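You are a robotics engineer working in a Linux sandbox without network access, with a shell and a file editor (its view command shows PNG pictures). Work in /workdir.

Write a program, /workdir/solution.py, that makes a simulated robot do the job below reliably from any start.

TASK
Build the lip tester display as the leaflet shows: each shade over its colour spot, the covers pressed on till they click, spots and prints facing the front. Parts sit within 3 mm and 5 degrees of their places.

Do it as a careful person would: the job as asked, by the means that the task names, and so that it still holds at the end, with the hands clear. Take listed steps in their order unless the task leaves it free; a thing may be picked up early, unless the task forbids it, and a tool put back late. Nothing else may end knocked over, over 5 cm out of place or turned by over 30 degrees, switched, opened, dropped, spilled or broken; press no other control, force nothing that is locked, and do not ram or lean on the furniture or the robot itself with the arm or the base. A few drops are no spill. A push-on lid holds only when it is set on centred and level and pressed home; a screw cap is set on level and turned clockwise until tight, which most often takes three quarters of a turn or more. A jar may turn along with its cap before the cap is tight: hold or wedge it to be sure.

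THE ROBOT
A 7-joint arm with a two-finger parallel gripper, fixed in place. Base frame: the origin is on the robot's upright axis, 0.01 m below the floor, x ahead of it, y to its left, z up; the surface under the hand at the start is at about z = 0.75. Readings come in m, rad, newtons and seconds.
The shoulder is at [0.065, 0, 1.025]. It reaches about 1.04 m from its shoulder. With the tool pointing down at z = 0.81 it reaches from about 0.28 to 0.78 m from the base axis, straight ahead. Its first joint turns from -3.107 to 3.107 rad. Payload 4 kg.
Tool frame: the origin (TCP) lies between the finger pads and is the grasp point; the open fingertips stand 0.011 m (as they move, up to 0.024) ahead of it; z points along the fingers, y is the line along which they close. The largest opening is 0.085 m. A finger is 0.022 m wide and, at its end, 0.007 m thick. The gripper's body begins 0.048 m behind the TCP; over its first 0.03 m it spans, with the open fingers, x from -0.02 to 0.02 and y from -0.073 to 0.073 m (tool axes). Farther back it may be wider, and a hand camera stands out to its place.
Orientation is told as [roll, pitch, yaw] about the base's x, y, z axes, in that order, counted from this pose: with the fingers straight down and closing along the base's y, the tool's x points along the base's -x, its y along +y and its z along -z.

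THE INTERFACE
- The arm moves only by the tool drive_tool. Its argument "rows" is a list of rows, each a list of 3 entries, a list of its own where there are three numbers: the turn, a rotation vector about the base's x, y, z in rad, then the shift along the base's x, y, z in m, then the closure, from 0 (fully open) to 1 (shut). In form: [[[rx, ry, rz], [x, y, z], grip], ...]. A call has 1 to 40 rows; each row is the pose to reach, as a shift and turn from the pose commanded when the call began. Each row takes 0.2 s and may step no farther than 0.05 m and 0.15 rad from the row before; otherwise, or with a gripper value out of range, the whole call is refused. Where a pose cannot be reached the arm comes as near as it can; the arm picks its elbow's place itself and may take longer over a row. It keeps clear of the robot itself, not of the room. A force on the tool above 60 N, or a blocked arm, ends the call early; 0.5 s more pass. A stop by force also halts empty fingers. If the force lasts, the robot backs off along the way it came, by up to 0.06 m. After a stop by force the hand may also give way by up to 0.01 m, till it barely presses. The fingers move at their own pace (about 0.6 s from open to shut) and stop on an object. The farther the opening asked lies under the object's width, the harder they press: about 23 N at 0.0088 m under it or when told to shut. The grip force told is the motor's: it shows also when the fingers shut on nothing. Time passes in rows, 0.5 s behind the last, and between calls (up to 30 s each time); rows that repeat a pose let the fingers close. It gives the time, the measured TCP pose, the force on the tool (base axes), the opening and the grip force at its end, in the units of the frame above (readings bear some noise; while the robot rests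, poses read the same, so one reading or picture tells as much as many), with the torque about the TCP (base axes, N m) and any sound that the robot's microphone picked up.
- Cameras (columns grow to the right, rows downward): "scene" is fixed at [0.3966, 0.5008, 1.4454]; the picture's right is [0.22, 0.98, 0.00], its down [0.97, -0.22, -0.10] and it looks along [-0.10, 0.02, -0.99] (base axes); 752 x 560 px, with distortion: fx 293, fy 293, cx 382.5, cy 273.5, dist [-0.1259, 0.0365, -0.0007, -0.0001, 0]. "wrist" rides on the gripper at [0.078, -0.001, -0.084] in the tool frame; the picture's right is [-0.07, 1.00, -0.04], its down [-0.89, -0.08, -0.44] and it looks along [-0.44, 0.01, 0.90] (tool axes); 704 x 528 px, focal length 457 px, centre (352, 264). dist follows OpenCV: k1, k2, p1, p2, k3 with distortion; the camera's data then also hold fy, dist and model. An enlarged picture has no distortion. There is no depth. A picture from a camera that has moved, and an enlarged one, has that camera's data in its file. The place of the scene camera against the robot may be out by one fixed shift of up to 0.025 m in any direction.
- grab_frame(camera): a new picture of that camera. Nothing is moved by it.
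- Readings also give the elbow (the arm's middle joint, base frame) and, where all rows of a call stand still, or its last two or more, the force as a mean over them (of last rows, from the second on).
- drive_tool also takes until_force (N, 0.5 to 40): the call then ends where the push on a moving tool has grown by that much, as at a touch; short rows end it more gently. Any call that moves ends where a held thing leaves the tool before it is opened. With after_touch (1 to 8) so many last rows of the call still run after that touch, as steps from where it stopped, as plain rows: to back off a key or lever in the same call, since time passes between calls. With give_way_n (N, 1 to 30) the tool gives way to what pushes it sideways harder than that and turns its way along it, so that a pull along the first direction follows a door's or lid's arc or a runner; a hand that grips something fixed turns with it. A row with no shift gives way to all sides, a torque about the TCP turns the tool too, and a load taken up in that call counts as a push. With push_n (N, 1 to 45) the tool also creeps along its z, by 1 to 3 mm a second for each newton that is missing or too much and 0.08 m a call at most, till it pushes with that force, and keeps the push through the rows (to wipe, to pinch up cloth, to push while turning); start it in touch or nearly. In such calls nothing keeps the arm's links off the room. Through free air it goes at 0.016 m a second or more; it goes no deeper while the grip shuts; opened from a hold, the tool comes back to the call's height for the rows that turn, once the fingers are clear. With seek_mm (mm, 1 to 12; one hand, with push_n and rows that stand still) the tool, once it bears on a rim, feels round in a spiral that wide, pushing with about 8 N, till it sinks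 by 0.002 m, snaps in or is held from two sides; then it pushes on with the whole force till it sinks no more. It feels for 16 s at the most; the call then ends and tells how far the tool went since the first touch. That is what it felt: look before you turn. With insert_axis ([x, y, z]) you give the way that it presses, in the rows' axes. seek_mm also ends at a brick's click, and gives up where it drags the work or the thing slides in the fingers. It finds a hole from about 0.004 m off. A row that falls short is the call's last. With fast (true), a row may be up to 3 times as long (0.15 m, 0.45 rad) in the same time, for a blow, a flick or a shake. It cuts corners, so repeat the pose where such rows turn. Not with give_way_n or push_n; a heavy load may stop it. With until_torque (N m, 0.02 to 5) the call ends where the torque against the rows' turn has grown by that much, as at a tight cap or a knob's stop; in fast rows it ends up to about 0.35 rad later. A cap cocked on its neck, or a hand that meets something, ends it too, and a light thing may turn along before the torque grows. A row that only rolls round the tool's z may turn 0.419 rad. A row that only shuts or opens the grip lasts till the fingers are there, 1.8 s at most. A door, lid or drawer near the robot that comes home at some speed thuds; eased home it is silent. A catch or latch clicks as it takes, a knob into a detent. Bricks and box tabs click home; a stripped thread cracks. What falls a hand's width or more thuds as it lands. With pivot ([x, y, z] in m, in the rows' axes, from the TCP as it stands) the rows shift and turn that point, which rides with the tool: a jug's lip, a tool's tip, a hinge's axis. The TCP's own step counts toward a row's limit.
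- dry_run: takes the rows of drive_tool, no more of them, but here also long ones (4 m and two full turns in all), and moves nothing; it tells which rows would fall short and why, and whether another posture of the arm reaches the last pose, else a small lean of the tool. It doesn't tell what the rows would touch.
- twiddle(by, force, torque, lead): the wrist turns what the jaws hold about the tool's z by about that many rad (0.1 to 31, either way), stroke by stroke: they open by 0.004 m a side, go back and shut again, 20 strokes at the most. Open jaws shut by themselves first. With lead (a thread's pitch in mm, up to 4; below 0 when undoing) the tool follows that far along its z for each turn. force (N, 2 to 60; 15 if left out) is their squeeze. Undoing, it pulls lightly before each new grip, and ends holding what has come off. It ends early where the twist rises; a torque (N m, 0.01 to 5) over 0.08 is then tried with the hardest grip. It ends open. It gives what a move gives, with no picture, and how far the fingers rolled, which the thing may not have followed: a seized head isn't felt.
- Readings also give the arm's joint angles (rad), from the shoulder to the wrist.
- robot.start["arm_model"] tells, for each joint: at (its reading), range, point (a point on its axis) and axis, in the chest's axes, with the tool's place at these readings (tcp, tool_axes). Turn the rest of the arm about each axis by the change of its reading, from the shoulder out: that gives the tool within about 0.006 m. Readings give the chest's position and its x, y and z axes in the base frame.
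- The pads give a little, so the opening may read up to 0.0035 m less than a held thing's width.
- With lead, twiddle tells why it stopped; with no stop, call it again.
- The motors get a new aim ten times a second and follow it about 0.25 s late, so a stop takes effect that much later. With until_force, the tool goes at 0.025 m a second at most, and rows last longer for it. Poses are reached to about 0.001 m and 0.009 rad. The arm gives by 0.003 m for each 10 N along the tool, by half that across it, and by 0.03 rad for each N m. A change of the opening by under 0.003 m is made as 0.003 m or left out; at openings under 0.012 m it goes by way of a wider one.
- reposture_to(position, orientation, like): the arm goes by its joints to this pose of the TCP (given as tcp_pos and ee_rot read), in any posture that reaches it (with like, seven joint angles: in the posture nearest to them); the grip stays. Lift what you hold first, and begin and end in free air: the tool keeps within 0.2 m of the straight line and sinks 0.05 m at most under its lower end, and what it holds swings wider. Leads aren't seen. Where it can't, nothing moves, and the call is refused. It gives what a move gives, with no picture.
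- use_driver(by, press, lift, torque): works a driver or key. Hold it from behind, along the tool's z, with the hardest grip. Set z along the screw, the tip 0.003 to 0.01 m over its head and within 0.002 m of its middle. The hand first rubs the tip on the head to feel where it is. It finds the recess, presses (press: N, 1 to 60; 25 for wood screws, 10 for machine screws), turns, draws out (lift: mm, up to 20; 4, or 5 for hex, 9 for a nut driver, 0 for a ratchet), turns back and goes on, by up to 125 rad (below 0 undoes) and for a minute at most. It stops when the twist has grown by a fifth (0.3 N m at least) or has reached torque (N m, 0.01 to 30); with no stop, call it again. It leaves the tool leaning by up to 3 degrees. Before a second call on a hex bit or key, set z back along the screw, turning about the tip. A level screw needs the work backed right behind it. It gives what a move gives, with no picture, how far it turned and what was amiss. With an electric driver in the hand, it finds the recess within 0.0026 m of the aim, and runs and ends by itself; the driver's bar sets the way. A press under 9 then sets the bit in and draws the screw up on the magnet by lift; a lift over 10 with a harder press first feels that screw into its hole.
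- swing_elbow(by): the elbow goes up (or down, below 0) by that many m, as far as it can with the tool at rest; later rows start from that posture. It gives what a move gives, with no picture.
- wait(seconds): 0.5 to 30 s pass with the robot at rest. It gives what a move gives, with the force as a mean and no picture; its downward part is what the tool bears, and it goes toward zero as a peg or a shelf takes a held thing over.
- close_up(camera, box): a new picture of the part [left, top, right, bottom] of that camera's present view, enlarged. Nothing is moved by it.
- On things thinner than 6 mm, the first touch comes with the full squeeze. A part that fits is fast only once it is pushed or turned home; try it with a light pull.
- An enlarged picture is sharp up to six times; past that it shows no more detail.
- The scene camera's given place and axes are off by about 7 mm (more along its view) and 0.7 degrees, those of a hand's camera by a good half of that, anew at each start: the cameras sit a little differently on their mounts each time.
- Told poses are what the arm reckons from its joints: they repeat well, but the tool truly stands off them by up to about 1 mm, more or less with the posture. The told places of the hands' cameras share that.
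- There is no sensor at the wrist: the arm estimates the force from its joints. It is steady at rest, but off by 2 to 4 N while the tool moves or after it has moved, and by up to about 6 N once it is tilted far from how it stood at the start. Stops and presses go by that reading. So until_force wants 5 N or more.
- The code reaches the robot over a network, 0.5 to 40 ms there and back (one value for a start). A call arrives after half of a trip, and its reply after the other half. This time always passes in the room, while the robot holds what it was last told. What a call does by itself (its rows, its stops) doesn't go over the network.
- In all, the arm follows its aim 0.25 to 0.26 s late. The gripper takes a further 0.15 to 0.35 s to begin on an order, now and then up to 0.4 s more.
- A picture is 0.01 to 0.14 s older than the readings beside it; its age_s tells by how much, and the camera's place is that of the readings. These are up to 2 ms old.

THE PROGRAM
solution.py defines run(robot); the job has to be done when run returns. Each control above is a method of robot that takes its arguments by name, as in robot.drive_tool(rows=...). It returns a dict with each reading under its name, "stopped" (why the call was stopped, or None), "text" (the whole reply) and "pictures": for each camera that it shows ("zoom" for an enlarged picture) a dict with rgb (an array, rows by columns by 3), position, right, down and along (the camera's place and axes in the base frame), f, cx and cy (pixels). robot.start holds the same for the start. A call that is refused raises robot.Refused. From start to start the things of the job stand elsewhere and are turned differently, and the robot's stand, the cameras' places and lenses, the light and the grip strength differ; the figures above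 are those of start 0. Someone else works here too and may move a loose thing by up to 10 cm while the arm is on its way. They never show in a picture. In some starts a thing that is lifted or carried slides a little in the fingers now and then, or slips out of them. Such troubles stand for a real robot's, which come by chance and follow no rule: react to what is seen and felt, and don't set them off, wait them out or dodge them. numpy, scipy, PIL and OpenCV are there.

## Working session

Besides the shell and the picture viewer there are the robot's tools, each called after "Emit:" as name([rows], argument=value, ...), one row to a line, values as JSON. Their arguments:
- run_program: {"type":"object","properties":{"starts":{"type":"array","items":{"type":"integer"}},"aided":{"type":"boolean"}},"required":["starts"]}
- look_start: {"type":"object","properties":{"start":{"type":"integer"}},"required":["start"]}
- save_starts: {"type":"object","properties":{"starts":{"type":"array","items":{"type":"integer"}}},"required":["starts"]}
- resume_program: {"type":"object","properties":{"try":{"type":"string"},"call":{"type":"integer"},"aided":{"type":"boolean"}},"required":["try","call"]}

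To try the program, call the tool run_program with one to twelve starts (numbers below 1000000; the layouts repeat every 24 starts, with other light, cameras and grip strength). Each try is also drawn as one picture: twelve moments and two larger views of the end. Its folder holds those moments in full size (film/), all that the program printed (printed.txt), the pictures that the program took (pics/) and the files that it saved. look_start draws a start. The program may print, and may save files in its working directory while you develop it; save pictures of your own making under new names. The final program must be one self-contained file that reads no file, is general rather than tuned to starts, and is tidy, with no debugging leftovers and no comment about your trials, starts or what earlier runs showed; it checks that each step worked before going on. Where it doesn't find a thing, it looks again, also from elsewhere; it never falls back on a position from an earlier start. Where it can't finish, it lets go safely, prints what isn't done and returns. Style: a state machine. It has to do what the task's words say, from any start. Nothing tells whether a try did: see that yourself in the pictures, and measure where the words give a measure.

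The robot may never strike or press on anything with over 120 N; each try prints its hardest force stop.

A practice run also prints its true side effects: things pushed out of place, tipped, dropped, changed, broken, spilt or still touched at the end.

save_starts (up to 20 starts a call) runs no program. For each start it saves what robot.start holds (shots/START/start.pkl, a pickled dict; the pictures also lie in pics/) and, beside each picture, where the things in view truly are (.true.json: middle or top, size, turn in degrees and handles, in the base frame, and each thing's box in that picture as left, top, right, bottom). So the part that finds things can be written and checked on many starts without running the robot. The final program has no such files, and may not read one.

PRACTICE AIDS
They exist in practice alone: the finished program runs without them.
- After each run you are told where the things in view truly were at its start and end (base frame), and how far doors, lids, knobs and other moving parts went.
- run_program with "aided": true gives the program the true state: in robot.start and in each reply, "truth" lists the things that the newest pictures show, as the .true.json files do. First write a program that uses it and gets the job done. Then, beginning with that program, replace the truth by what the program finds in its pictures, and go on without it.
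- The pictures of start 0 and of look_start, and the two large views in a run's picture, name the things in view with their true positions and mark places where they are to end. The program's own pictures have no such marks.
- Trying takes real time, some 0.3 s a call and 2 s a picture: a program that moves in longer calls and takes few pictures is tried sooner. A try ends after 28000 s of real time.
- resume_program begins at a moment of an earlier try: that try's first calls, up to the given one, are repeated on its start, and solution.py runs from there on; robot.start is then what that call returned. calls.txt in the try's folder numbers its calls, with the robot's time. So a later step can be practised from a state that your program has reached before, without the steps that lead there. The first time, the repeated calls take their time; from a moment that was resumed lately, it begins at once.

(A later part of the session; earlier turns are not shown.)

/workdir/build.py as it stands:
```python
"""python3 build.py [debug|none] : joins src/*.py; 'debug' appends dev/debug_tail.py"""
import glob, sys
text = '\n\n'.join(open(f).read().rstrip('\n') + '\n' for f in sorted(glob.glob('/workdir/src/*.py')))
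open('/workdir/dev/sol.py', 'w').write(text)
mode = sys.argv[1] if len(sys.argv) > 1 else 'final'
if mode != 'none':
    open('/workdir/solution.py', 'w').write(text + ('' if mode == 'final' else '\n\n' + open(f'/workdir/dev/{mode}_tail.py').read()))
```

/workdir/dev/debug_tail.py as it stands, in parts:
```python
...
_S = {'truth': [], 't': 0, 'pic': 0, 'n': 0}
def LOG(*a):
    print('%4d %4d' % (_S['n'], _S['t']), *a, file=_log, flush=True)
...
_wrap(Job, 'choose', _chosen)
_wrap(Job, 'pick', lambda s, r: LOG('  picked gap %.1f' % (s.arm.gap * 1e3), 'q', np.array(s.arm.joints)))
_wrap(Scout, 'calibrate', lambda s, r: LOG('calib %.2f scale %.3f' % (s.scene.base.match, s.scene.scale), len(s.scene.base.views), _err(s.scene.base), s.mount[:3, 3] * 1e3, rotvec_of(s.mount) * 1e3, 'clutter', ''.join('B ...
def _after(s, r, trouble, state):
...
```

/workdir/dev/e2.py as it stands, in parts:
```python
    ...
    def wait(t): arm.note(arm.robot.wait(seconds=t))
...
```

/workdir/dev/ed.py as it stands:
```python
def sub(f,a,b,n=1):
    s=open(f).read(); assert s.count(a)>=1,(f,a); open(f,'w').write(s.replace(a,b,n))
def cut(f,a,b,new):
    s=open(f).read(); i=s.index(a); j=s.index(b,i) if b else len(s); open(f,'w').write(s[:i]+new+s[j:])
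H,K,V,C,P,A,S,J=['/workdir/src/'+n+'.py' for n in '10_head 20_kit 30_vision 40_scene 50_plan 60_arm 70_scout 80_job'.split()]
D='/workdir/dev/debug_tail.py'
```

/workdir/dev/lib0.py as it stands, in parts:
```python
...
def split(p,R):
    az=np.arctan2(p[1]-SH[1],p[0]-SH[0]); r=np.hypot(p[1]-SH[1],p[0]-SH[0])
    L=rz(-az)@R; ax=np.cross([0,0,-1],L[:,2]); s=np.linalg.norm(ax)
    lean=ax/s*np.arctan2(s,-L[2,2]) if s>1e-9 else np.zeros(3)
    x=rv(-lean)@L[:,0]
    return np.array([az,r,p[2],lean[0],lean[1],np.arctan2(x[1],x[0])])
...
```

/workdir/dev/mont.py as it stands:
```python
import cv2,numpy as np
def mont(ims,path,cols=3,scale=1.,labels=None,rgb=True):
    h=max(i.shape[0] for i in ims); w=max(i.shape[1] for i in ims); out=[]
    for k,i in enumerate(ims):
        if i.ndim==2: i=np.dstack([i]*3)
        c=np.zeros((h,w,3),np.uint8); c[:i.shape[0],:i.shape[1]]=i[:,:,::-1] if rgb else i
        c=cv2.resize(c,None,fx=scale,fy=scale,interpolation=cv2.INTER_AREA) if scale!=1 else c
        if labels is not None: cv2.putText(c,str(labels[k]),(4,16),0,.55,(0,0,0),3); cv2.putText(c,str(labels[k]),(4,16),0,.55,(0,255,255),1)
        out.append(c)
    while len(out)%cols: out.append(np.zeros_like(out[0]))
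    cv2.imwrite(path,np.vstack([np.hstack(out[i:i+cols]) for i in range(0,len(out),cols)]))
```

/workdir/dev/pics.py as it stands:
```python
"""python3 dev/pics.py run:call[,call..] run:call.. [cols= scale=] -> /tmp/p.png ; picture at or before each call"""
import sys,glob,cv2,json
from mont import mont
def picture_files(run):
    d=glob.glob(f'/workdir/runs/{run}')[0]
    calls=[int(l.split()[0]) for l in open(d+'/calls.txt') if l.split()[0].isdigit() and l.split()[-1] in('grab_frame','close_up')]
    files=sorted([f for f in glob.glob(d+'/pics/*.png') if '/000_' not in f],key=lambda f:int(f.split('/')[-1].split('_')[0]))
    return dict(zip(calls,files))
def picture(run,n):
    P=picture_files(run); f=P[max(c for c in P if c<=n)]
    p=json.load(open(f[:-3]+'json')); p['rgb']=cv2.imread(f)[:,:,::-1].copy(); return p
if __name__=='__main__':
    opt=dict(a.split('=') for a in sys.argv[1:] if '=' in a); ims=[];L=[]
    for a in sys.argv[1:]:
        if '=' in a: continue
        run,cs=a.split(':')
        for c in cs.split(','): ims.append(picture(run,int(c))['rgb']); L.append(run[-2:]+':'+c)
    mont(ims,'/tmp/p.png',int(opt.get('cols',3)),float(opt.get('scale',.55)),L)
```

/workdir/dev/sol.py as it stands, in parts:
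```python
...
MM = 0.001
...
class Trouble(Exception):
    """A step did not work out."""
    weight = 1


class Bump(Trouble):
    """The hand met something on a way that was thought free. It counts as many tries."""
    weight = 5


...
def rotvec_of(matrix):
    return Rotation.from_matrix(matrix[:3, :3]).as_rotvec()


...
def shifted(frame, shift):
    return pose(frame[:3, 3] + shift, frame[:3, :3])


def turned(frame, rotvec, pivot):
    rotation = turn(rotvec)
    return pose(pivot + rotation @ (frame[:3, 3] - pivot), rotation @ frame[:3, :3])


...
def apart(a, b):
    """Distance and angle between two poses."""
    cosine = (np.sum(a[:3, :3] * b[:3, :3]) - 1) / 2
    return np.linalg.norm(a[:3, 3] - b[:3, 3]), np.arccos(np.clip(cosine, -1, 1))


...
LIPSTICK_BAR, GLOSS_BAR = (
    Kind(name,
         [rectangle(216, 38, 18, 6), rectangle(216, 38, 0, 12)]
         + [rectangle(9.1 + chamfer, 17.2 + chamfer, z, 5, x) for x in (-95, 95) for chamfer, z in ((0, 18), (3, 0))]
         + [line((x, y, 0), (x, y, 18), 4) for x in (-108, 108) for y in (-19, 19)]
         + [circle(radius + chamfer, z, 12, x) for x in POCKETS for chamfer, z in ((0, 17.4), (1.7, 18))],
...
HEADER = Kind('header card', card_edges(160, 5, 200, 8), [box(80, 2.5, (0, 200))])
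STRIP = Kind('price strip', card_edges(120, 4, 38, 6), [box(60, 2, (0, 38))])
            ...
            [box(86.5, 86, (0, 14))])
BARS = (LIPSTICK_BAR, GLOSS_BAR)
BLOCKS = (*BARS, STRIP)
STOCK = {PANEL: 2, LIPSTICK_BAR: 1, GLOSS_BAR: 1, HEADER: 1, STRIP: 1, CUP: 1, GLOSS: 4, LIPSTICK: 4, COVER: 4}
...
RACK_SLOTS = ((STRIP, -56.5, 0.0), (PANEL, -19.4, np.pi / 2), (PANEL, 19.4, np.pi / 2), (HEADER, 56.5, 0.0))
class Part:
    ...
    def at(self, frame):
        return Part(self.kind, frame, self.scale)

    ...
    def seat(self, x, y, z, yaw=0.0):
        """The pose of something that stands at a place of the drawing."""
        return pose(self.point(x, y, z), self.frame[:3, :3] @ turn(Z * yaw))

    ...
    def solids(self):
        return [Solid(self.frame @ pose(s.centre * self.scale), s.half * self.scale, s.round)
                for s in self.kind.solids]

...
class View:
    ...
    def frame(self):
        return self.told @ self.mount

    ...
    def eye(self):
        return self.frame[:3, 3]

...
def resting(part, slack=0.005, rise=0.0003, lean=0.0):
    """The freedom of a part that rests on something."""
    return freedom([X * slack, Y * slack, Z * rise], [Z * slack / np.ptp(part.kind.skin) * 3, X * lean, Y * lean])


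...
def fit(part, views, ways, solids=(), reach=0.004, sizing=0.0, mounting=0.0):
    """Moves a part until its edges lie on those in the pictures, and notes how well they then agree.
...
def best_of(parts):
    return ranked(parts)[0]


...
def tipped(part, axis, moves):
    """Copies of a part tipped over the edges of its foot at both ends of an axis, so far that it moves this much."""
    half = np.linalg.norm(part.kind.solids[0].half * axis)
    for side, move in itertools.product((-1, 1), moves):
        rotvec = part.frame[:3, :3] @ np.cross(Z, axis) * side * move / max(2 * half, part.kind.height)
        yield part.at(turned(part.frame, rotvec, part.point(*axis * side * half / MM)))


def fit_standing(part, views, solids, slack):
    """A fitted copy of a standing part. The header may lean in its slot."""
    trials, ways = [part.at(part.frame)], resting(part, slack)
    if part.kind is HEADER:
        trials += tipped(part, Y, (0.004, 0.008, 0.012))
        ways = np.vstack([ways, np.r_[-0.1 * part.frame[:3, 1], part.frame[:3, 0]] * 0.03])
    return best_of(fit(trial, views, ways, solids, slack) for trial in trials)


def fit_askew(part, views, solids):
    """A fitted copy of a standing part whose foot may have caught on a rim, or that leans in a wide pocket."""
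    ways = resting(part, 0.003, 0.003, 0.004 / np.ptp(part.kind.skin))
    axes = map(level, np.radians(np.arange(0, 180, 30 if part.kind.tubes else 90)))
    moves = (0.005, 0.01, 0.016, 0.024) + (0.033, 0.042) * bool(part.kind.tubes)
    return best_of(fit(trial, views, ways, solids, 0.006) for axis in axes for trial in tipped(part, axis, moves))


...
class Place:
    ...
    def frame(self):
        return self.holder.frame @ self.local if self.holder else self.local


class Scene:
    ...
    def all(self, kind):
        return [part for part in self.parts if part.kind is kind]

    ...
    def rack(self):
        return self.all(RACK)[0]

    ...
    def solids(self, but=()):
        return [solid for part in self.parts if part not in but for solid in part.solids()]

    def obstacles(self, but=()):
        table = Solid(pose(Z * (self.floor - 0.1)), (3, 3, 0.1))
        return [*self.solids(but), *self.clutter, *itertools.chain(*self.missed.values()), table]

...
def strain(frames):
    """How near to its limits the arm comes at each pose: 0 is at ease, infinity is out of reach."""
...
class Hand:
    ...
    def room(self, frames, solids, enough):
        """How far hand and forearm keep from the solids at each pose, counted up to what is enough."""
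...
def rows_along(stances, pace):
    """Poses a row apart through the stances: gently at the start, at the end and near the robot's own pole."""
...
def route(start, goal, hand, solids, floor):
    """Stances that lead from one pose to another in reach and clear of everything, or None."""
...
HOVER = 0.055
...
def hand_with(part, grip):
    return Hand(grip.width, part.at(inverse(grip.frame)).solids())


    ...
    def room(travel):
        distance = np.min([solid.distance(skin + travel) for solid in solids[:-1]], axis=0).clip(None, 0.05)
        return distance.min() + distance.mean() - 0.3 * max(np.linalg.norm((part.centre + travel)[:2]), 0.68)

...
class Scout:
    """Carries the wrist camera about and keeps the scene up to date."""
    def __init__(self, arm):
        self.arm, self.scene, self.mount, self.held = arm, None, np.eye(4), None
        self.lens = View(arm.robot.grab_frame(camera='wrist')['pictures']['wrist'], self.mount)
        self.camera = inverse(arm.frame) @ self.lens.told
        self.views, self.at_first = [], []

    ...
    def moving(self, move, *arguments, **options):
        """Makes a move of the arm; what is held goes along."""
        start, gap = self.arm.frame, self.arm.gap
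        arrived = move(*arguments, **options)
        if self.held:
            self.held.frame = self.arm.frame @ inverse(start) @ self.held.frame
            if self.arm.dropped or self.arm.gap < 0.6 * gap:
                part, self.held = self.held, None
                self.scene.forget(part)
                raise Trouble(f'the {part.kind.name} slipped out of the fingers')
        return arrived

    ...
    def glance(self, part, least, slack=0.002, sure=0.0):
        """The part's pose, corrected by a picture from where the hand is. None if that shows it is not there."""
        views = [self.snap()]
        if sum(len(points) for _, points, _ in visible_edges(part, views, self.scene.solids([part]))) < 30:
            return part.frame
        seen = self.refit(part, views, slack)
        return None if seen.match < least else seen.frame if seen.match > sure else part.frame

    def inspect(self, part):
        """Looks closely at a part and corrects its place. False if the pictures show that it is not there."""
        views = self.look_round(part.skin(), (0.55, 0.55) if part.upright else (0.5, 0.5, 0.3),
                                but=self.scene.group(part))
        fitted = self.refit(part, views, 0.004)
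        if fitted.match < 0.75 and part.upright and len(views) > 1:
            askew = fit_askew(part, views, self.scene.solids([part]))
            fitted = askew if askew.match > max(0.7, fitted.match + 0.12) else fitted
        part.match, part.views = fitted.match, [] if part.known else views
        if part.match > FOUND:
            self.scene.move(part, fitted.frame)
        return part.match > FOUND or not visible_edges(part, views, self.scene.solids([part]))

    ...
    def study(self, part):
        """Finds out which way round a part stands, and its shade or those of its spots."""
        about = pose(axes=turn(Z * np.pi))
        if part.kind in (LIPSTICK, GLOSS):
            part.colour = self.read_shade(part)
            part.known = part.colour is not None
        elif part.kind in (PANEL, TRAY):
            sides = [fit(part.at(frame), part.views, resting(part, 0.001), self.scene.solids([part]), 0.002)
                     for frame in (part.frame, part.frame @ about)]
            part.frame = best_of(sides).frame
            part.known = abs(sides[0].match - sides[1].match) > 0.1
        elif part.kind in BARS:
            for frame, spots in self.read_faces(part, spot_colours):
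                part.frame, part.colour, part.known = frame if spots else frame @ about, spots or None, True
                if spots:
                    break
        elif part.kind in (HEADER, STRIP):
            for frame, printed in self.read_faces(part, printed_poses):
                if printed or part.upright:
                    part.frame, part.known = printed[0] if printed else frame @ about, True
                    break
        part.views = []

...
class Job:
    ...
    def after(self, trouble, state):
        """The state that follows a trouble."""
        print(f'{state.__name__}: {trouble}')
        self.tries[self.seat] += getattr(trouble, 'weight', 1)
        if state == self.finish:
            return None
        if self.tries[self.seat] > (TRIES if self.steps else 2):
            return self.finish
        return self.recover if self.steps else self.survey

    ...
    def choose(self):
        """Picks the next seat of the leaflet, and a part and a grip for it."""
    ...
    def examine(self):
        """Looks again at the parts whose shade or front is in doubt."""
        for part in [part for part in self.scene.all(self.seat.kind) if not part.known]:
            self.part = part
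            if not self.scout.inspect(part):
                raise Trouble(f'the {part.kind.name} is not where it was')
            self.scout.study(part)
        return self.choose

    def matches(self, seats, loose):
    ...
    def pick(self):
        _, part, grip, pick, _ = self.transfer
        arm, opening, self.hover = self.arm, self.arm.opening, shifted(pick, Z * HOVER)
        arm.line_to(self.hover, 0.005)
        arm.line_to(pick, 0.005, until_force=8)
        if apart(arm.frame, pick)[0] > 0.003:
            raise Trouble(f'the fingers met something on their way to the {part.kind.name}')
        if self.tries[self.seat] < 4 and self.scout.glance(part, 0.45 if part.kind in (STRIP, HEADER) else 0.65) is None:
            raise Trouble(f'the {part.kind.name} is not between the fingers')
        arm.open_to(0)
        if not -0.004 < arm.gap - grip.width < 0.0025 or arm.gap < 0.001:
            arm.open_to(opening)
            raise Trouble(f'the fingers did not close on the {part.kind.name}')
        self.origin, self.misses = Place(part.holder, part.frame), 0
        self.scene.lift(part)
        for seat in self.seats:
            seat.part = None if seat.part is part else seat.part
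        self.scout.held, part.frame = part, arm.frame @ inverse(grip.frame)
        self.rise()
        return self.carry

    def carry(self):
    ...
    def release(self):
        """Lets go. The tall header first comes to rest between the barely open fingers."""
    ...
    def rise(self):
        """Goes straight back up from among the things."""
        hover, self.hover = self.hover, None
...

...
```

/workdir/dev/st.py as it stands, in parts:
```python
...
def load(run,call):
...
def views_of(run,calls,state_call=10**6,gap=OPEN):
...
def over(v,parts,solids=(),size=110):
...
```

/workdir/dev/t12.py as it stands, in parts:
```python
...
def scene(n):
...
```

View /tmp/p.png

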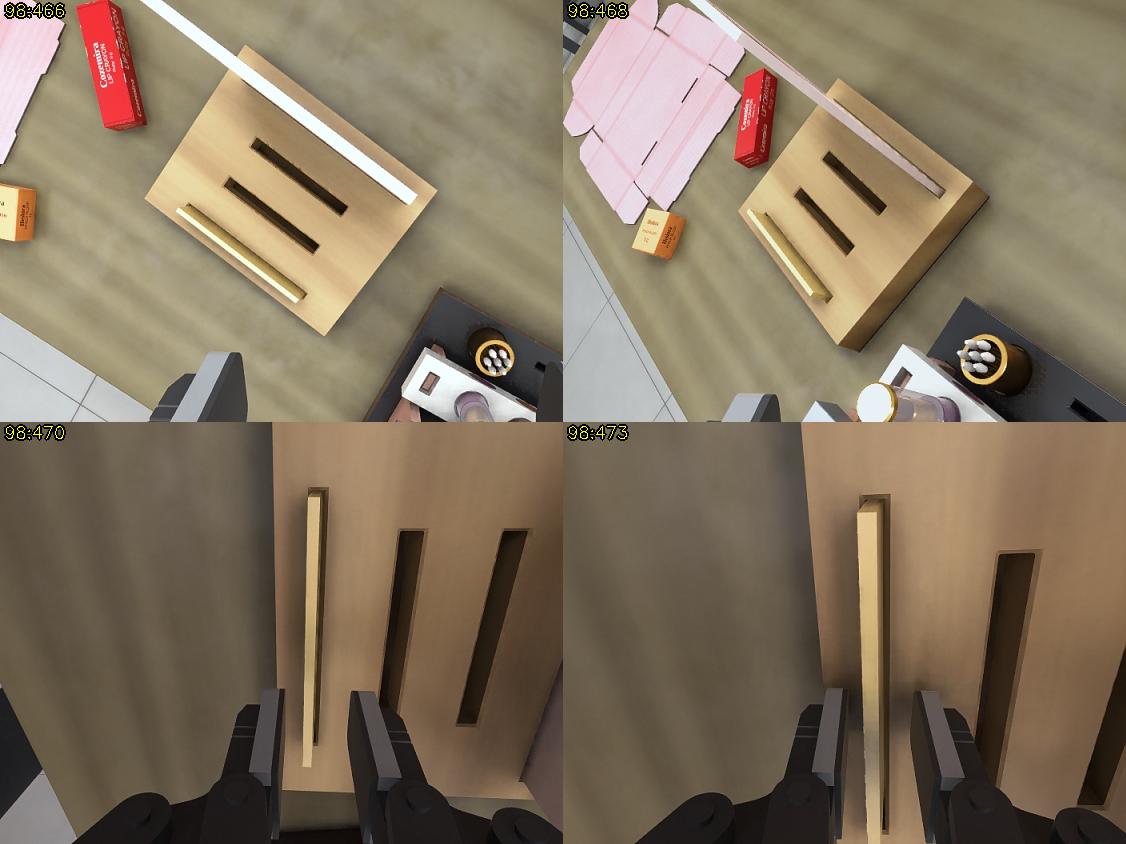

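```bash
cd /workdir/dev && export OMP_NUM_THREADS=1; cat > /tmp/a.py <<'E'
from st import *
j=load('034_start98',468); sc=j.scene
j.jostled=False
st=j.choose(); t=j.transfer; print(st.__name__,t.cost)
print('boards',[(c.centre,c.half,c.frame[:3,2]) for c in sc.clutter if not c.round])
a,b=shifted(t.pick,Z*HOVER),shifted(t.release@t.grip.frame,Z*HOVER)
hand=hand_with(t.part,t.grip); obs=sc.obstacles([t.part])
way=route(a,b,hand,obs,sc.floor); print(np.array(way))
F=rows_along(way,.8); print(len(F))
B=[c for c in sc.clutter if not c.round]
for i,f in enumerate(F):
    if i>25: print(i+1,f[:3,3],f[:3,2],'room %.3f board %.3f'%(hand.room(f[None],obs,.2)[0],hand.room(f[None],B,.2)[0]),'strain %.2f'%strain(f[None])[0])
E
PYTHONPATH=$PYTHONPATH:. python3 /tmp/a.py
```

```text
approach 0.7939697555637667
boards [(array([0.376, 1.142, 0.898]), array([0.139, 0.215, 0.031]), array([-0.693, -0.532,  0.486])), (array([0.798, 0.559, 0.895]), array([0.232, 0.215, 0.031]), array([-0.61 , -0.614,  0.501]))]
[[ 1.244  0.675  0.127  0.     0.     0.871]
 [ 1.244  0.663  0.281  0.     0.     0.871]
 [ 0.732  0.663  0.281  0.007  0.19  -1.606]
 [ 0.732  0.68   0.135  0.007  0.19  -1.606]]
40
27 [0.46  0.474 0.999] [-0.094 -0.103 -0.99 ] room 0.058 board 0.200 strain 1.14
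28 [0.467 0.465 0.999] [-0.1   -0.106 -0.989] room 0.059 board 0.200 strain 1.18
29 [0.473 0.457 0.999] [-0.106 -0.109 -0.988] room 0.061 board 0.200 strain 1.22
30 [0.48  0.448 1.   ] [-0.113 -0.111 -0.987] room 0.063 board 0.200 strain 1.26
31 [0.486 0.439 1.   ] [-0.119 -0.114 -0.986] room 0.067 board 0.200 strain 1.31
32 [0.492 0.43  1.   ] [-0.126 -0.116 -0.985] room 0.072 board 0.200 strain 1.36
33 [0.498 0.421 1.001] [-0.133 -0.118 -0.984] room 0.075 board 0.200 strain 1.41
34 [0.504 0.412 1.001] [-0.14  -0.12  -0.983] room 0.077 board 0.200 strain 1.45
35 [0.509 0.406 0.993] [-0.145 -0.121 -0.982] room 0.077 board 0.200 strain 1.22
36 [0.512 0.409 0.959] [-0.145 -0.121 -0.982] room 0.055 board 0.200 strain 0.47
37 [0.515 0.411 0.925] [-0.145 -0.121 -0.982] room 0.032 board 0.200 strain 0.18
38 [0.518 0.414 0.89 ] [-0.145 -0.121 -0.982] room 0.031 board 0.185 strain 0.11
39 [0.52  0.416 0.867] [-0.145 -0.121 -0.982] room 0.030 board 0.171 strain 0.09
40 [0.521 0.417 0.856] [-0.145 -0.121 -0.982] room 0.029 board 0.164 strain 0.09
```

View /workdir/runs/034_start98/film.png

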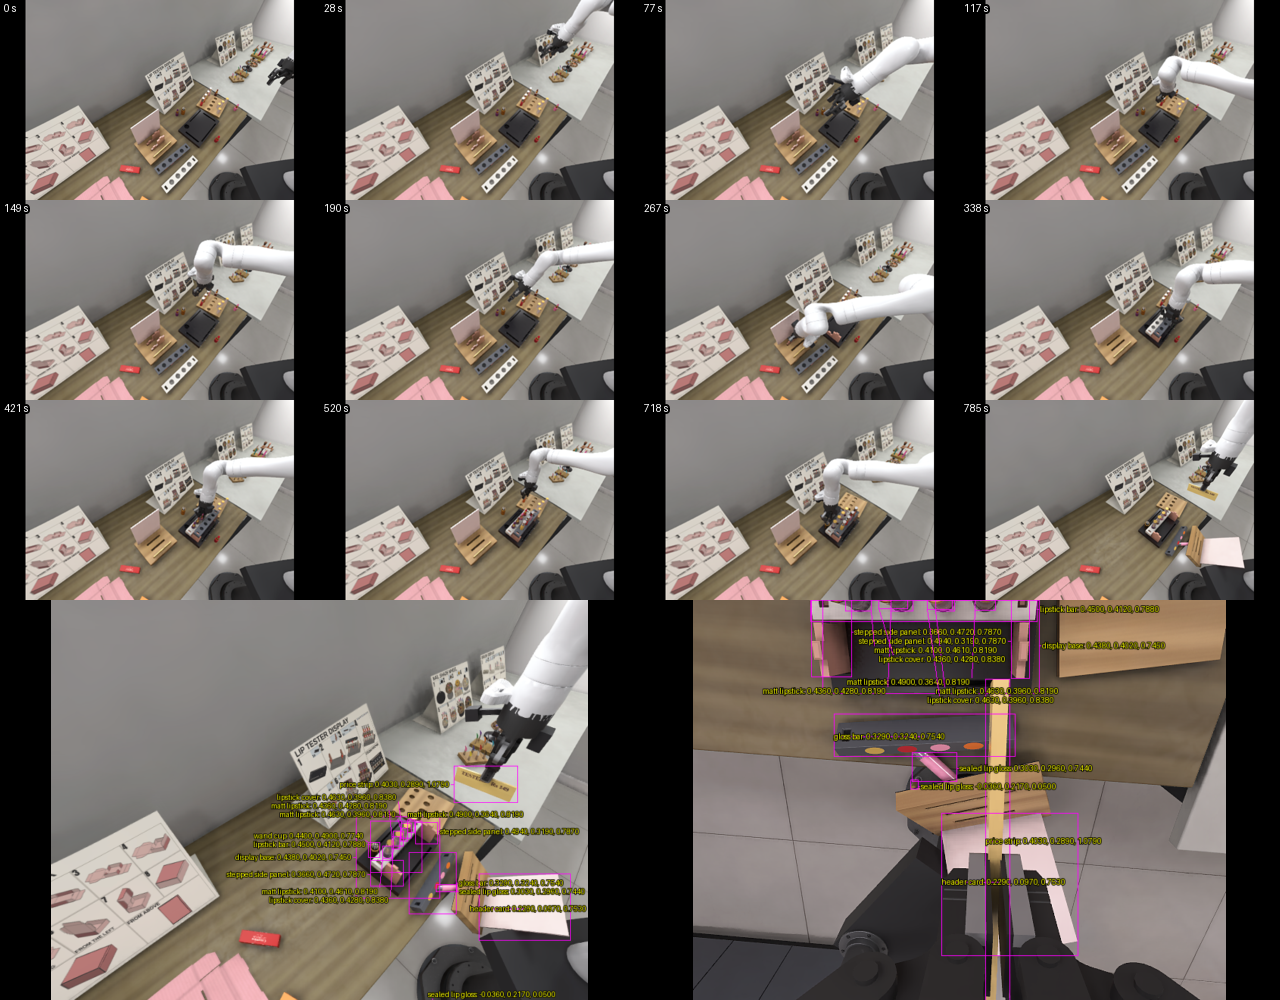

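```bash
cd /workdir && cat resume.py; cat > solution.py <<'E'
def run(robot):
    print(robot.start['contact_force'], robot.start['torque'], robot.start['tcp_pos'])
    r = robot.wait(seconds=1); print(r['contact_force'], r['torque'])
    r = robot.grab_frame(camera='wrist')
    print([(t['name'], t['centre'], t['yaw'], t['tilt']) for t in r['truth'] if t['name'] in ('price strip', 'header card')])
E
```

```text
"""python3 resume.py RUN CALL [experiment.py] : builds a solution.py that restores the state saved at that call"""
import sys,subprocess,pickle,glob
subprocess.run(['python3','/workdir/build.py','debug'])
d=glob.glob('/workdir/runs/'+sys.argv[1])[0]; S=pickle.load(open(d+'/states.pkl','rb')); call=max(c for c in S if c<=int(sys.argv[2]))
print('resume',d.split('/')[-1],call)
open('/workdir/solution.py','a').write(f'''
def restored(robot):
    s = pickle.loads({pickle.dumps(S[call])!r})
    robot = _Robot(robot); _S['n'] = {call}; robot.start = robot.wait(seconds=0.5)
    j = Job(robot); kinds = {{k.name: k for k in globals().values() if isinstance(k, Kind)}}
    P = [Part(kinds[n], f, s['scale']) for n, f, c, h in s['parts']]
    for p, (n, f, c, h) in zip(P, s['parts']): p.colour = c; p.known = True; p.holder = None if h is None else P[h]
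    sc = Scene(P[0]); sc.parts = P; sc.floor = s['floor']; sc.clutter = [Solid(*c) for c in s['clutter']]; sc.vacant = s['vacant']
    j.scene = j.scout.scene = sc; j.steps = leaflet(sc.base); j.homes = {{P[i]: f for i, f in s['homes'].items()}}
    for seat, i in zip(j.seats, s['seats']): seat.part = None if i is None else P[i]
    j.scout.mount[:] = s['mount']; j.arm.opening = s['opening']
    return j
def experiment(j):
    def survey(): return j.choose
    j.survey = survey; j.run()
def run(robot):
    try: experiment(restored(robot))
    except Exception: LOG(traceback.format_exc()); print(traceback.format_exc()[-600:])
    _verdict(robot)
'''+(open(sys.argv[3]).read() if len(sys.argv)>3 else ''))
```

Emit:
resume_program(try="034_start98", call=475, aided=true)

```text
start 98: the program ran to its end; ended at 760 s after 2 calls; force stops 0; side effects: lb strip is still touched; picture: runs/035_start98/film.png
truly, at the start (base frame, m): display base middle [0.438, 0.402, 0.745], turned 130.0 degrees; stepped side panel middle [0.37, 0.704, 0.784], turned -143.0 degrees; stepped side panel middle [0.337, 0.679, 0.784], turned -143.0 degrees; lipstick bar middle [0.18, 0.574, 0.742], turned -55.0 degrees; gloss bar middle [0.26, 0.602, 0.742], turned -58.0 degrees; header card middle [0.401, 0.727, 0.843], turned 127.0 degrees; price strip middle [0.306, 0.656, 0.758], turned -53.0 degrees; matt lipstick middle [0.331, 0.325, 0.768], turned -28.0 degrees; matt lipstick middle [0.549, 0.086, 0.768], turned -179.0 degrees; matt lipstick middle [0.713, 0.18, 0.768], turned 35.0 degrees; matt lipstick middle [0.552, 0.532, 0.768], turned -44.0 degrees; sealed lip gloss middle [0.644, 0.309, 0.781], turned -78.0 degrees; sealed lip gloss middle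 [0.708, 0.248, 0.781], turned -167.0 degrees; sealed lip gloss middle [0.612, 0.339, 0.781], turned -42.0 degrees; sealed lip gloss middle [0.676, 0.278, 0.781], turned 93.0 degrees; wand cup middle [0.561, 0.488, 0.766], turned -77.0 degrees
truly, at the end (base frame, m): display base middle [0.438, 0.402, 0.745], turned 130.0 degrees; stepped side panel middle [0.366, 0.473, 0.787], turned 130.0 degrees; lipstick bar middle [0.45, 0.413, 0.788], turned 130.0 degrees; gloss bar middle [0.413, 0.382, 0.83], turned 130.0 degrees; header card middle [0.39, 0.701, 0.882], turned 119.0 degrees; price strip middle [0.277, 0.64, 0.812], turned -61.0 degrees; matt lipstick middle [0.437, 0.43, 0.819], turned -45.0 degrees; matt lipstick middle [0.41, 0.462, 0.819], turned -79.0 degrees; sealed lip gloss middle [0.399, 0.399, 0.869], turned 27.0 degrees; sealed lip gloss middle [0.373, 0.431, 0.869], turned 133.0 degrees; wand cup middle [0.44, 0.49, 0.774], turned 158.0 degrees; lipstick cover middle [0.41, 0.462, 0.838], turned -123.0 degrees; panel block middle [0.329, 0.669, 0.793], turned -61.0 degrees; lip crayon box middle [0.224, 0.836, 0.743], turned 79.0 degrees; peach blush box middle [0.066, 0.763, 0.744], turned -32.0 degrees; pink kit box inner wall middle [0.116, 0.863, 0.734], turned to -0.0 degrees (shut 90.0, open 0.0)
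truly, parts that move: pink kit box inner wall turns from 90 (shut) to 0 (open) degrees: -0 at the start, -0 to -0 on the way, -0 at the end
[1.9, 1.0, -6.6] [-0.31, 0.84, 0.17] [0.2773, 0.6393, 0.8416]
[2.1, 0.7, -6.1] [-0.19, 0.81, 0.17]
[('header card', [0.39, 0.701, 0.883], 119.0, 7), ('price strip', [0.277, 0.64, 0.812], -61.0, 1)]
```

```bash
cd /workdir/dev && export OMP_NUM_THREADS=1; cat > /tmp/e.py <<'E'
from ed import *
cut(C,'def fit_standing','def fit_askew','''def fit_standing(part, views, solids, slack):
    """A fitted copy of a standing part. A card may lean in its slot."""
    trials, ways, height = [part.at(part.frame)], resting(part, slack), part.kind.height
    if part.kind in CARDS:
        trials += tipped(part, Y, (0.004, 0.008, 0.012) if part.kind is HEADER else (0.002,))
        ways = np.vstack([ways, np.r_[-height / 2 * part.frame[:3, 1], part.frame[:3, 0]] * 0.03])
    return best_of(fit(trial, views, ways, solids, slack) for trial in trials)


''')
sub(K,"BARS = (LIPSTICK_BAR, GLOSS_BAR)\n","BARS, CARDS = (LIPSTICK_BAR, GLOSS_BAR), (HEADER, STRIP)\n")
sub(S,"part.kind in (HEADER, STRIP)","part.kind in CARDS")
sub(J,"part.kind in (STRIP, HEADER)","part.kind in CARDS")
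E
PYTHONPATH=$PYTHONPATH:. python3 /tmp/e.py && python3 ../build.py none
cat > /tmp/a.py <<'E'
from st import *
from mont import mont
import re
ims=[]
for d in sorted(glob.glob('/workdir/runs/03[14]*')):
    run=d.split('/')[-1]
    L=[l for l in open(d+'/log.txt') if 'refit approach price strip' in l]
    if not L: continue
    l=L[0]; n=int(l.split()[0]); j=load(run,n); sc=j.scene; s=sc.all(STRIP)[0]
    V=views_of(run,(n,),gap=.02)
    r=fit_standing(sc.rack,V,sc.solids([sc.rack]),.003); p=fit_standing(s,V,sc.solids([s]),.002)
    loc=inverse(r.frame)@p.frame
    print(run,l[38:].strip(),'| rack %.2f'%r.match,(inverse(sc.rack.frame)@r.frame)[:2,3]*1e3,'%.1f'%np.degrees(apart(r.frame,sc.rack.frame)[1]),'| strip %.2f'%p.match,loc[:2,3]*1e3/sc.scale,np.degrees(rotvec_of(inverse(s.frame)@p.frame)).round(1))
    if len(ims)<4 and '034' in run: ims.append(over(V[0],[p],sc.solids([s])))
mont(ims,'/tmp/p.png',4,1.2)
E
PYTHONPATH=$PYTHONPATH:. python3 /tmp/a.py
```

```text
031_start53 1 0.81 d [ 0.3  2.1 -0. ] err[0.5 2.7 0.2] yaw 0.3 tilt 4 | rack 0.89 [-0.299 -0.132] 0.1 | strip 0.90 [ -0.061 -56.481] [ 3.1 -0.  -0.1]
031_start58 1 0.83 d [-0.9 -1.   0.1] err[-0.5 -1.6 -0.1] yaw 0.4 tilt 4 | rack 0.94 [0.389 0.725] 0.0 | strip 0.83 [ -0.241 -58.575] [-0.2  0.   0.1]
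031_start66 1 0.92 d [-0.3  0.2  0. ] err[ 0.1 -0.2 -1.3] yaw -0.2 tilt 0 | rack 0.94 [ 0.041 -0.199] 0.1 | strip 0.94 [ -0.185 -56.721] [-0.3  0.  -0.1]
031_start68 1 0.94 d [0.3 0.2 0. ] err[-0.4 -0.3  0.7] yaw 0.4 tilt 0 | rack 0.92 [0.214 0.234] 0.0 | strip 0.94 [ -0.486 -56.734] [-0.3  0.  -0.1]
031_start70 1 0.94 d [ 0.2 -0.6  0.1] err[ 0.3  0.3 -0.7] yaw -0.2 tilt 0 | rack 0.92 [ 0.603 -0.078] 0.0 | strip 0.94 [  0.069 -56.579] [-0.  0.  0.]
031_start87 1 0.88 d [-0.4  0.2  0.1] err[-0.6 -0.1  0.2] yaw -0.5 tilt 0 | rack 0.94 [-0.071 -0.31 ] 0.0 | strip 0.89 [ -0.185 -56.727] [-0.3 -0.   0. ]
034_start100 1 0.73 d [ 1.6  0.3 -0. ] err[2.6 0.5 0.2] yaw -0.6 tilt 4 | rack 0.92 [-0.216 -0.581] 0.1 | strip 0.86 [ -0.08  -56.797] [ 2.6 -0.  -0.1]
034_start103 1 0.46 d [-0.2  0.7  0. ] err[-0.1  0.4  0.9] yaw 0.2 tilt 4 | rack 0.90 [-0.612  0.127] 0.0 | strip 0.84 [ -0.201 -56.776] [ 2.8 -0.  -0. ]
034_start104 1 0.56 d [ 0.4  1.1 -0. ] err[ 0.8  2.2 -0.7] yaw 0.4 tilt 4 | rack 0.93 [-0.165 -0.14 ] 0.0 | strip 0.90 [ -0.132 -56.595] [3.  0.  0.1]
034_start105 1 0.66 d [ 0.6  1.  -0. ] err[ 1.4  1.5 -0.3] yaw 0.9 tilt 4 | rack 0.92 [ 0.351 -0.239] 0.0 | strip 0.92 [ -0.026 -56.417] [3.3 0.  0. ]
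034_start108 1 0.65 d [ 2.7 -0.5 -0. ] err[ 4.   1.3 -0.6] yaw -0.5 tilt 4 | rack 0.94 [ 0.495 -0.655] 0.0 | strip 0.89 [  0.401 -57.032] [2.4 0.  0.1]
034_start72 1 0.59 d [ 0.8  0.8 -0. ] err[ 1.5  0.7 -0.3] yaw 0.1 tilt 4 | rack 0.91 [-0.635 -0.582] 0.0 | strip 0.91 [  0.092 -56.068] [ 3.5 -0.  -0.1]
034_start98 1 0.62 d [ 0.5 -0.3  0. ] err[ 0.6 -0.7 -0.2] yaw -2.0 tilt 4 | rack 0.87 [ 0.474 -0.062] 0.0 | strip 0.91 [ -1.279 -56.02 ] [3.7 0.  0. ]
```

View /tmp/p.png

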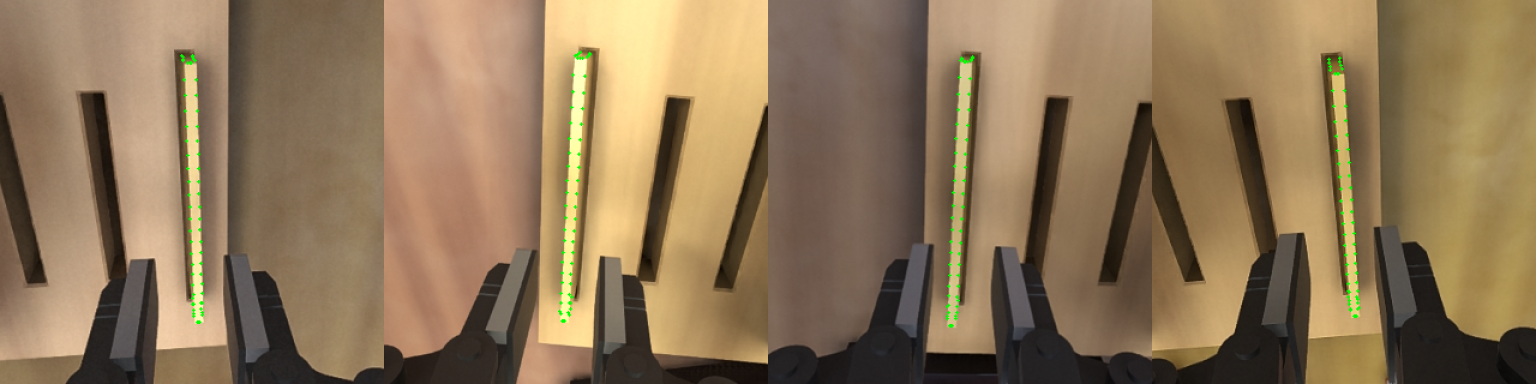

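```bash
cd /workdir/dev && export OMP_NUM_THREADS=1; cat > /tmp/e.py <<'E'
from ed import *
sub(S,'''    def inspect(self, part):''','''    def mid_slot(self, frame):
        """The pose of a strip in the rack, set upright in the middle of its slot: drawn out askew, it would wedge."""
        rack = self.scene.rack.at(self.glance(self.scene.rack, 0.0, 0.003, sure=0.7))
        local = inverse(rack.frame) @ frame
        middle = rack.seat(local[0, 3] / MM / rack.scale, RACK_SLOTS[0][1], 5, np.pi * (local[0, 0] < 0))
        return middle if np.less(apart(middle, frame), (0.004, 0.2)).all() else frame

    def inspect(self, part):''')
sub(J,'''            raise Trouble(f'the {part.kind.name} is not where it was')
        self.transfer = self.transfer._replace(pick=''','''            raise Trouble(f'the {part.kind.name} is not where it was')
        if part.kind is STRIP:
            seen = self.scout.mid_slot(seen)
        self.transfer = self.transfer._replace(pick=''')
sub(J,'''        self.scout.held, part.frame = part, arm.frame @ inverse(grip.frame)
        self.rise()
        return self.carry
''','''        self.scout.held, self.scout.held_gap, part.frame = part, arm.gap, arm.frame @ inverse(grip.frame)
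        self.rise()
        wary = self.origin.holder and self.tries[self.seat] < 8
        return self.put_back if wary and self.scout.glance(self.origin.holder, 0.35, 0.004) is None else self.carry

    def put_back(self):
        """Sets a part down again that has wedged and brought its holder up with it."""
        print(f'pick: the {self.origin.holder.kind.name} has moved with the {self.part.kind.name}')
        self.place, self.parking, self.hover = self.origin, True, self.arm.frame
        self.scout.moving(self.arm.line_to, self.transfer.pick, 0.003, until_force=20)
        return self.release
''')
sub(S,"start, gap = self.arm.frame, self.arm.gap\n","start = self.arm.frame\n")
sub(S,"self.arm.gap < 0.6 * gap","self.arm.gap < 0.6 * self.held_gap")
sub(S,"self.arm, self.scene, self.mount, self.held = arm, None, np.eye(4), None","self.arm, self.scene, self.mount, self.held, self.held_gap = arm, None, np.eye(4), None, 0.0")
sub(H,'''    """A step did not work out."""
    weight = 1
''','''    """A step did not work out."""
''')
sub(H,''' It counts as many tries."""
    weight = 5
''','''"""
''')
sub(J,'''        self.tries[self.seat] += getattr(trouble, 'weight', 1)
''','''        self.tries[self.seat] += 5 if isinstance(trouble, Bump) else 1
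        self.misses += isinstance(trouble, Bump)
''')
sub(D,"'q', np.array(s.arm.joints)))\n_wrap(Scout, 'calibrate'","'q', np.array(s.arm.joints), 'F', s.arm.force))\n_wrap(Job, 'put_back', lambda s, r: LOG('NOTE PUT BACK'))\n_wrap(Scout, 'calibrate'")
E
PYTHONPATH=$PYTHONPATH:. python3 /tmp/e.py && python3 ../build.py none
awk '$1>=336 && $1<=434' ../runs/034_start104/log.txt | grep -v "refit review [^c]\|refit follow" | cut -c1-200; python3 pics.py 034_start104:356,359,363,374,382,384 cols=3 scale=.6
```

```text
 337  557    down [-0.   0.2  0.4] F [-1.1, -1.0, 0.7] q [ 0.5  0.8 -0.4  1.2  0.3  1.2  0.5]
 340  560   refit check lip gloss  1 0.91 d [-0.8  1.1 -0. ] err[-0.6  0.1 -1.1] yaw - tilt 0
 340  560 CHOOSE cover (0, 0, 28)  cost 0.0 width 23 tilt 0 [ 0.   0.  49.9] lean 0
 342  565   refit approach cover  1 0.83 d [ 0.2  0.2 -0. ] -
 345  568   refit pick cover  1 0.89 d [-0.5 -0.6  0. ] -
 347  571   picked gap 21.8 q [ 0.1  0.7 -0.1  1.5  0.1  1.  -0. ]
 349  576   refit align lipstick  1 0.77 d [ 0.7  2.4 -0. ] err[-0.9 -0.1 -1. ] yaw - tilt 0
 349  576   in hand: belief - firm 0.82 
 353  585    !! drive_tool stopped in row 15: the force on the tool changed by as much as was asked; the commanded pose now lies on the row's line, as far along as the tool got snap  [0.778, 0.75, -0.
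 353  585    down [ 0.4 -0.1  0. ] F [-1.3, -0.7, -0.4] q [ 0.8  0.8 -0.3  1.4  0.3  1.1 -0.3]
 356  588   refit check cover  1 0.87 d [ 0.7  2.5 -0. ] -
 356  588 CHOOSE cover (0, 0, 28)  cost 1.5 width 23 tilt 48 [-17.9   0.   50.1] lean 0
 358  596   refit approach cover lying 1 0.78 d [-1.1 -1.1 -0. ] -
 361  600   refit pick cover lying 1 0.82 d [ 0.1 -0.5 -0.1] -
 363  603   picked gap 22.6 q [ 1.   0.9  0.3  1.6  0.6  1.  -2. ]
 365  609   refit align lipstick  1 0.70 d [0.4 2.6 0.1] err[ 0.3  0.4 -0.9] yaw - tilt 0
 366  609   in hand: belief - firm 0.83 lying
 370  614    seek [ 0.3 -0.3 23.3]
 371  617    !! drive_tool stopped in row 2: it sank and bears again, or is held from two sides; the commanded pose is now the measured one snap  [0.115, 0.71, -0.45, 1.997, -1.25, 0.527, -0.766]
 371  617    down [ 0.2 -1.6  2.3] F [-1.3, -2.0, 2.2] q [ 0.1  0.7 -0.5  2.  -1.2  0.5 -0.8]
 374  620   refit check cover  1 0.81 d [1.5 4.9 0.2] -
 378  627   look_over 2 []
 378  627   refit review cover  2 0.74 d [0.5 3.2 0.1] -
 378  627   refit review cover lying 2 0.22 d [-1.6 -0.1  5. ] -
 384  635   refit inspect cover lying 3 0.19 d [-1.4  2.8  0.4] -
 384  635 NOTE forget cover [473.3 238.7 766.9] 0.19
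 384  635   refit review cover lying 2 0.66 d [ 3.  -1.4 -0.5] -
 384  635   refit review cover  2 0.80 d [0.5 3.2 0.2] -
 406  661   refit review cover  11 0.74 d [0.9 2.6 0. ] -
 406  661   refit review cover lying 11 0.50 d [ 2.8 -1.  -0.8] -
 406  661   refit review cover  11 0.68 d [0.9 2.2 0.1] -
 410  669   refit inspect cover  2 0.39 d [0.5 2.3 0.1] -
 414  674   refit inspect cover  2 0.37 d [-0.7 -1.4  0. ] -
 420  709   refit inspect cover lying 3 0.87 d [ 0.5 -0.5  0.1] -
 420  709 CHOOSE cover (0, 0, 28)  cost 1.9 width 23 tilt 64 [21.6  0.  53.8] lean 0
 422  714   refit approach cover lying 1 0.84 d [ 3.2 -0.5 -0.1] -
 426  721   picked gap 21.8 q [0.6 1.1 0.1 0.9 0.1 1.6 0.5]
 428  727   refit align lipstick  1 0.79 d [0.6 2.4 0. ] err[-0.1  0.3 -0.8] yaw - tilt 0
 428  727   in hand: belief - firm 0.79 lying
 431  733    !! drive_tool stopped in row 17: the force on the tool changed by as much as was asked; the commanded pose now lies on the row's line, as far along as the tool got snap  [-0.201, 1.035, -
 431  733    down [-0.4 -0.4  1.9] F [-4.3, -2.4, 0.7] q [-0.2  1.  -0.7  1.7 -0.8  0.8  2.3]
 434  736   refit check cover  1 0.88 d [1.5 2.1 0. ] -
 434  736 NOTE regrip False False
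```

View /tmp/p.png

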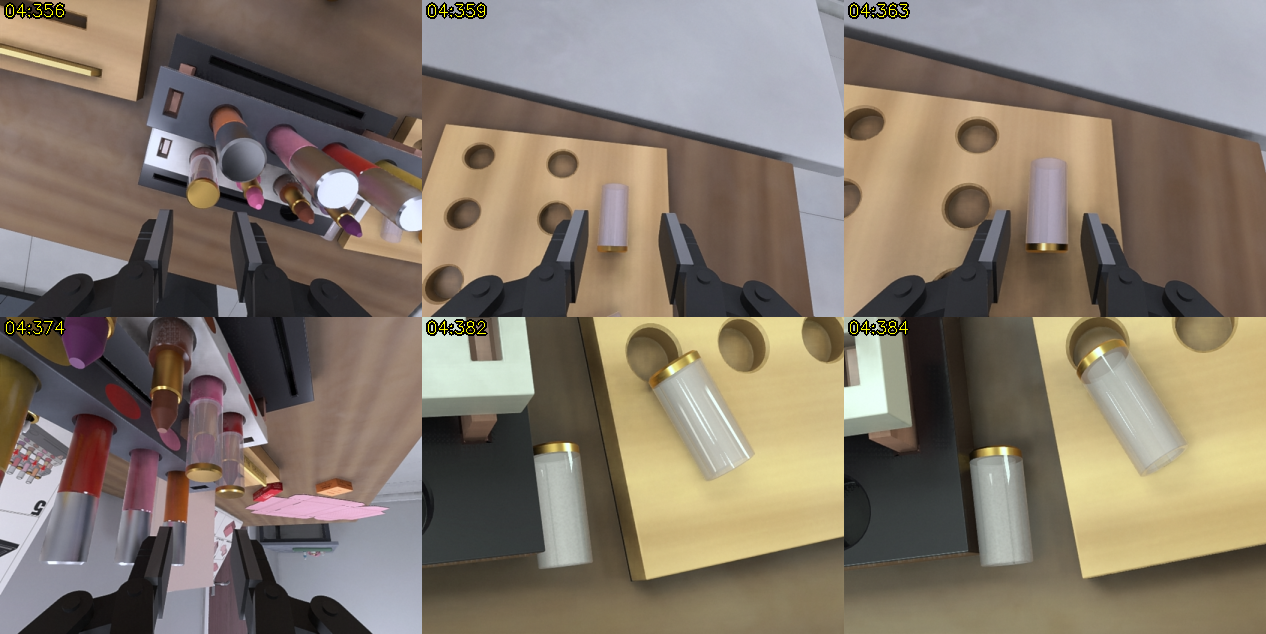

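```bash
cd /workdir && for d in runs/02[789]* runs/03[124]*; do s=$(grep "refit straighten" $d/log.txt | sed -E 's/.*d \[([^]]*)\] err\[([^]]*)\].*tilt ([0-9]+)/(\1 t\3)/; s/ +/ /g' | tr '\n' ' '); [ -n "$s" ] && echo "${d#runs/} $(grep 'CHOOSE header' $d/log.txt | tail -1| sed -E 's/.*tilt ([0-9]+).*/\1/') $s"; done | cut -c1-260; awk '$1>=490 && $1<=556' runs/034_start108/log.txt | cut -c1-160 | head -12
```

```text
027_start7 16 (3.2 1.7 0. t3) ( 1. -0.1 0. t0) 
027_start9 40 (-2.6 2.4 0. t3) (-2.6 2.3 0. t3) (-0.6 -0.6 0. t0) 
028_start19 10 (0.3 0.7 0. t0) 
029_start62 16 (3.5 1.6 0. t3) (-1.2 -1.7 0. t1) (-3.1 -3. 0. t3) ( 1. -0.1 0. t0) 
029_start64 32 ( 2.6 -3.5 0. t3) ( 0.6 -0.7 0. t0) 
029_start65 10 (-0.8 0.2 0.1 t0) 
031_start53 5 (-0. 0.6 0. t0) 
031_start58 24 ( 3.7 -2.2 0.1 t2) (0.4 0.4 0. t0) 
031_start66 10 ( 1.3 -0.2 0. t0) 
031_start68 16 (-1.2 3.6 0.1 t2) (-0.2 0.2 0. t0) 
031_start70 32 ( 0.7 -0.3 0.1 t0) 
031_start87 5 (-3.9 -0.1 0. t3) (4.3 0.5 0. t3) (0.4 0.1 0. t0) 
032_start74 24 (2.9 4. 0. t3) (-0.3 0.9 0. t0) 
034_start100 32 (0.5 0.6 0. t0) 
034_start103 16 (-3.2 -2.8 0. t3) (-0.3 -0.1 0. t0) 
034_start104 32 ( 0.1 -1. 0.1 t0) 
034_start105 40 (0.7 0.3 0. t0) 
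034_start108 10 (-0.9 0.5 0. t0) (-2.9 1.1 0. t2) ( 4.3 -1.2 0. t2) ( 4.6 -1.1 0. t2) ( 0.8 -0.1 0. t1) ( 1. -0.2 0. t0) 
034_start72 40 (3.7 2.5 0.1 t3) (-3.1 -1.2 0. t3) (-2.8 -1.5 0. t3) (0.2 0.2 0. t0) 
 490  798   refit check price strip  1 0.83 d [0.2 0.1 0. ] err[-0.2  1.  -1.2] yaw -0.1 tilt 0
 490  798 CHOOSE header card (0, 67, 8)  cost 0.4 width 5 tilt 10 [ -2.5   0.  201.9] lean 0
 492  802   refit approach header card  1 0.93 d [-0.1  0.7  0. ] err[-0.6  0.7 -0.6] yaw -0.1 tilt 0
 495  805   refit pick header card  1 0.88 d [0.4 0.8 0.1] err[-0.2  1.4 -0.5] yaw -0.0 tilt 0
 497  808   picked gap 5.3 q [ 1.1  1.  -0.5  0.5  0.2  1.6  1.2]
 499  813   refit align display base  1 0.88 d [0.5 0.5 0. ] err[ 0.4  0.8 -0.7] yaw 0.1 tilt 0
 499  813   in hand: belief err[ 0.9  1.3 -0.3] yaw -0.1 tilt 0  
 502  819    down [1.2 0.7 1.9] F [-0.3, 0.7, 2.4] q [ 0.8  0.4 -0.3  1.7  0.1  0.9  0.2]
 508  835   refit straighten header card  1 0.91 d [-0.9  0.5  0. ] err[-1.4  2.2 -1.2] yaw -0.1 tilt 0
 511  840 NOTE again
 517  857   refit straighten header card  1 0.91 d [-2.9  1.1  0. ] err[ 0.6  1.8 -1.2] yaw 0.2 tilt 2
 520  862 NOTE again
```

```bash
cd /workdir && cat > dev/e3.py <<'E'
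_mid = Scout.mid_slot
def mid_slot(s, frame):
    f = _mid(s, frame)
    if not _S.get('once'): _S['once'] = 1; f = shifted(turned(f, Z * -0.037, f[:3, 3]), np.array([0.0003, -0.0004, 0]))
    return f
Scout.mid_slot = mid_slot
E
python3 resume.py 034_start98 468 dev/e3.py
```

```text
resume 034_start98 468
```

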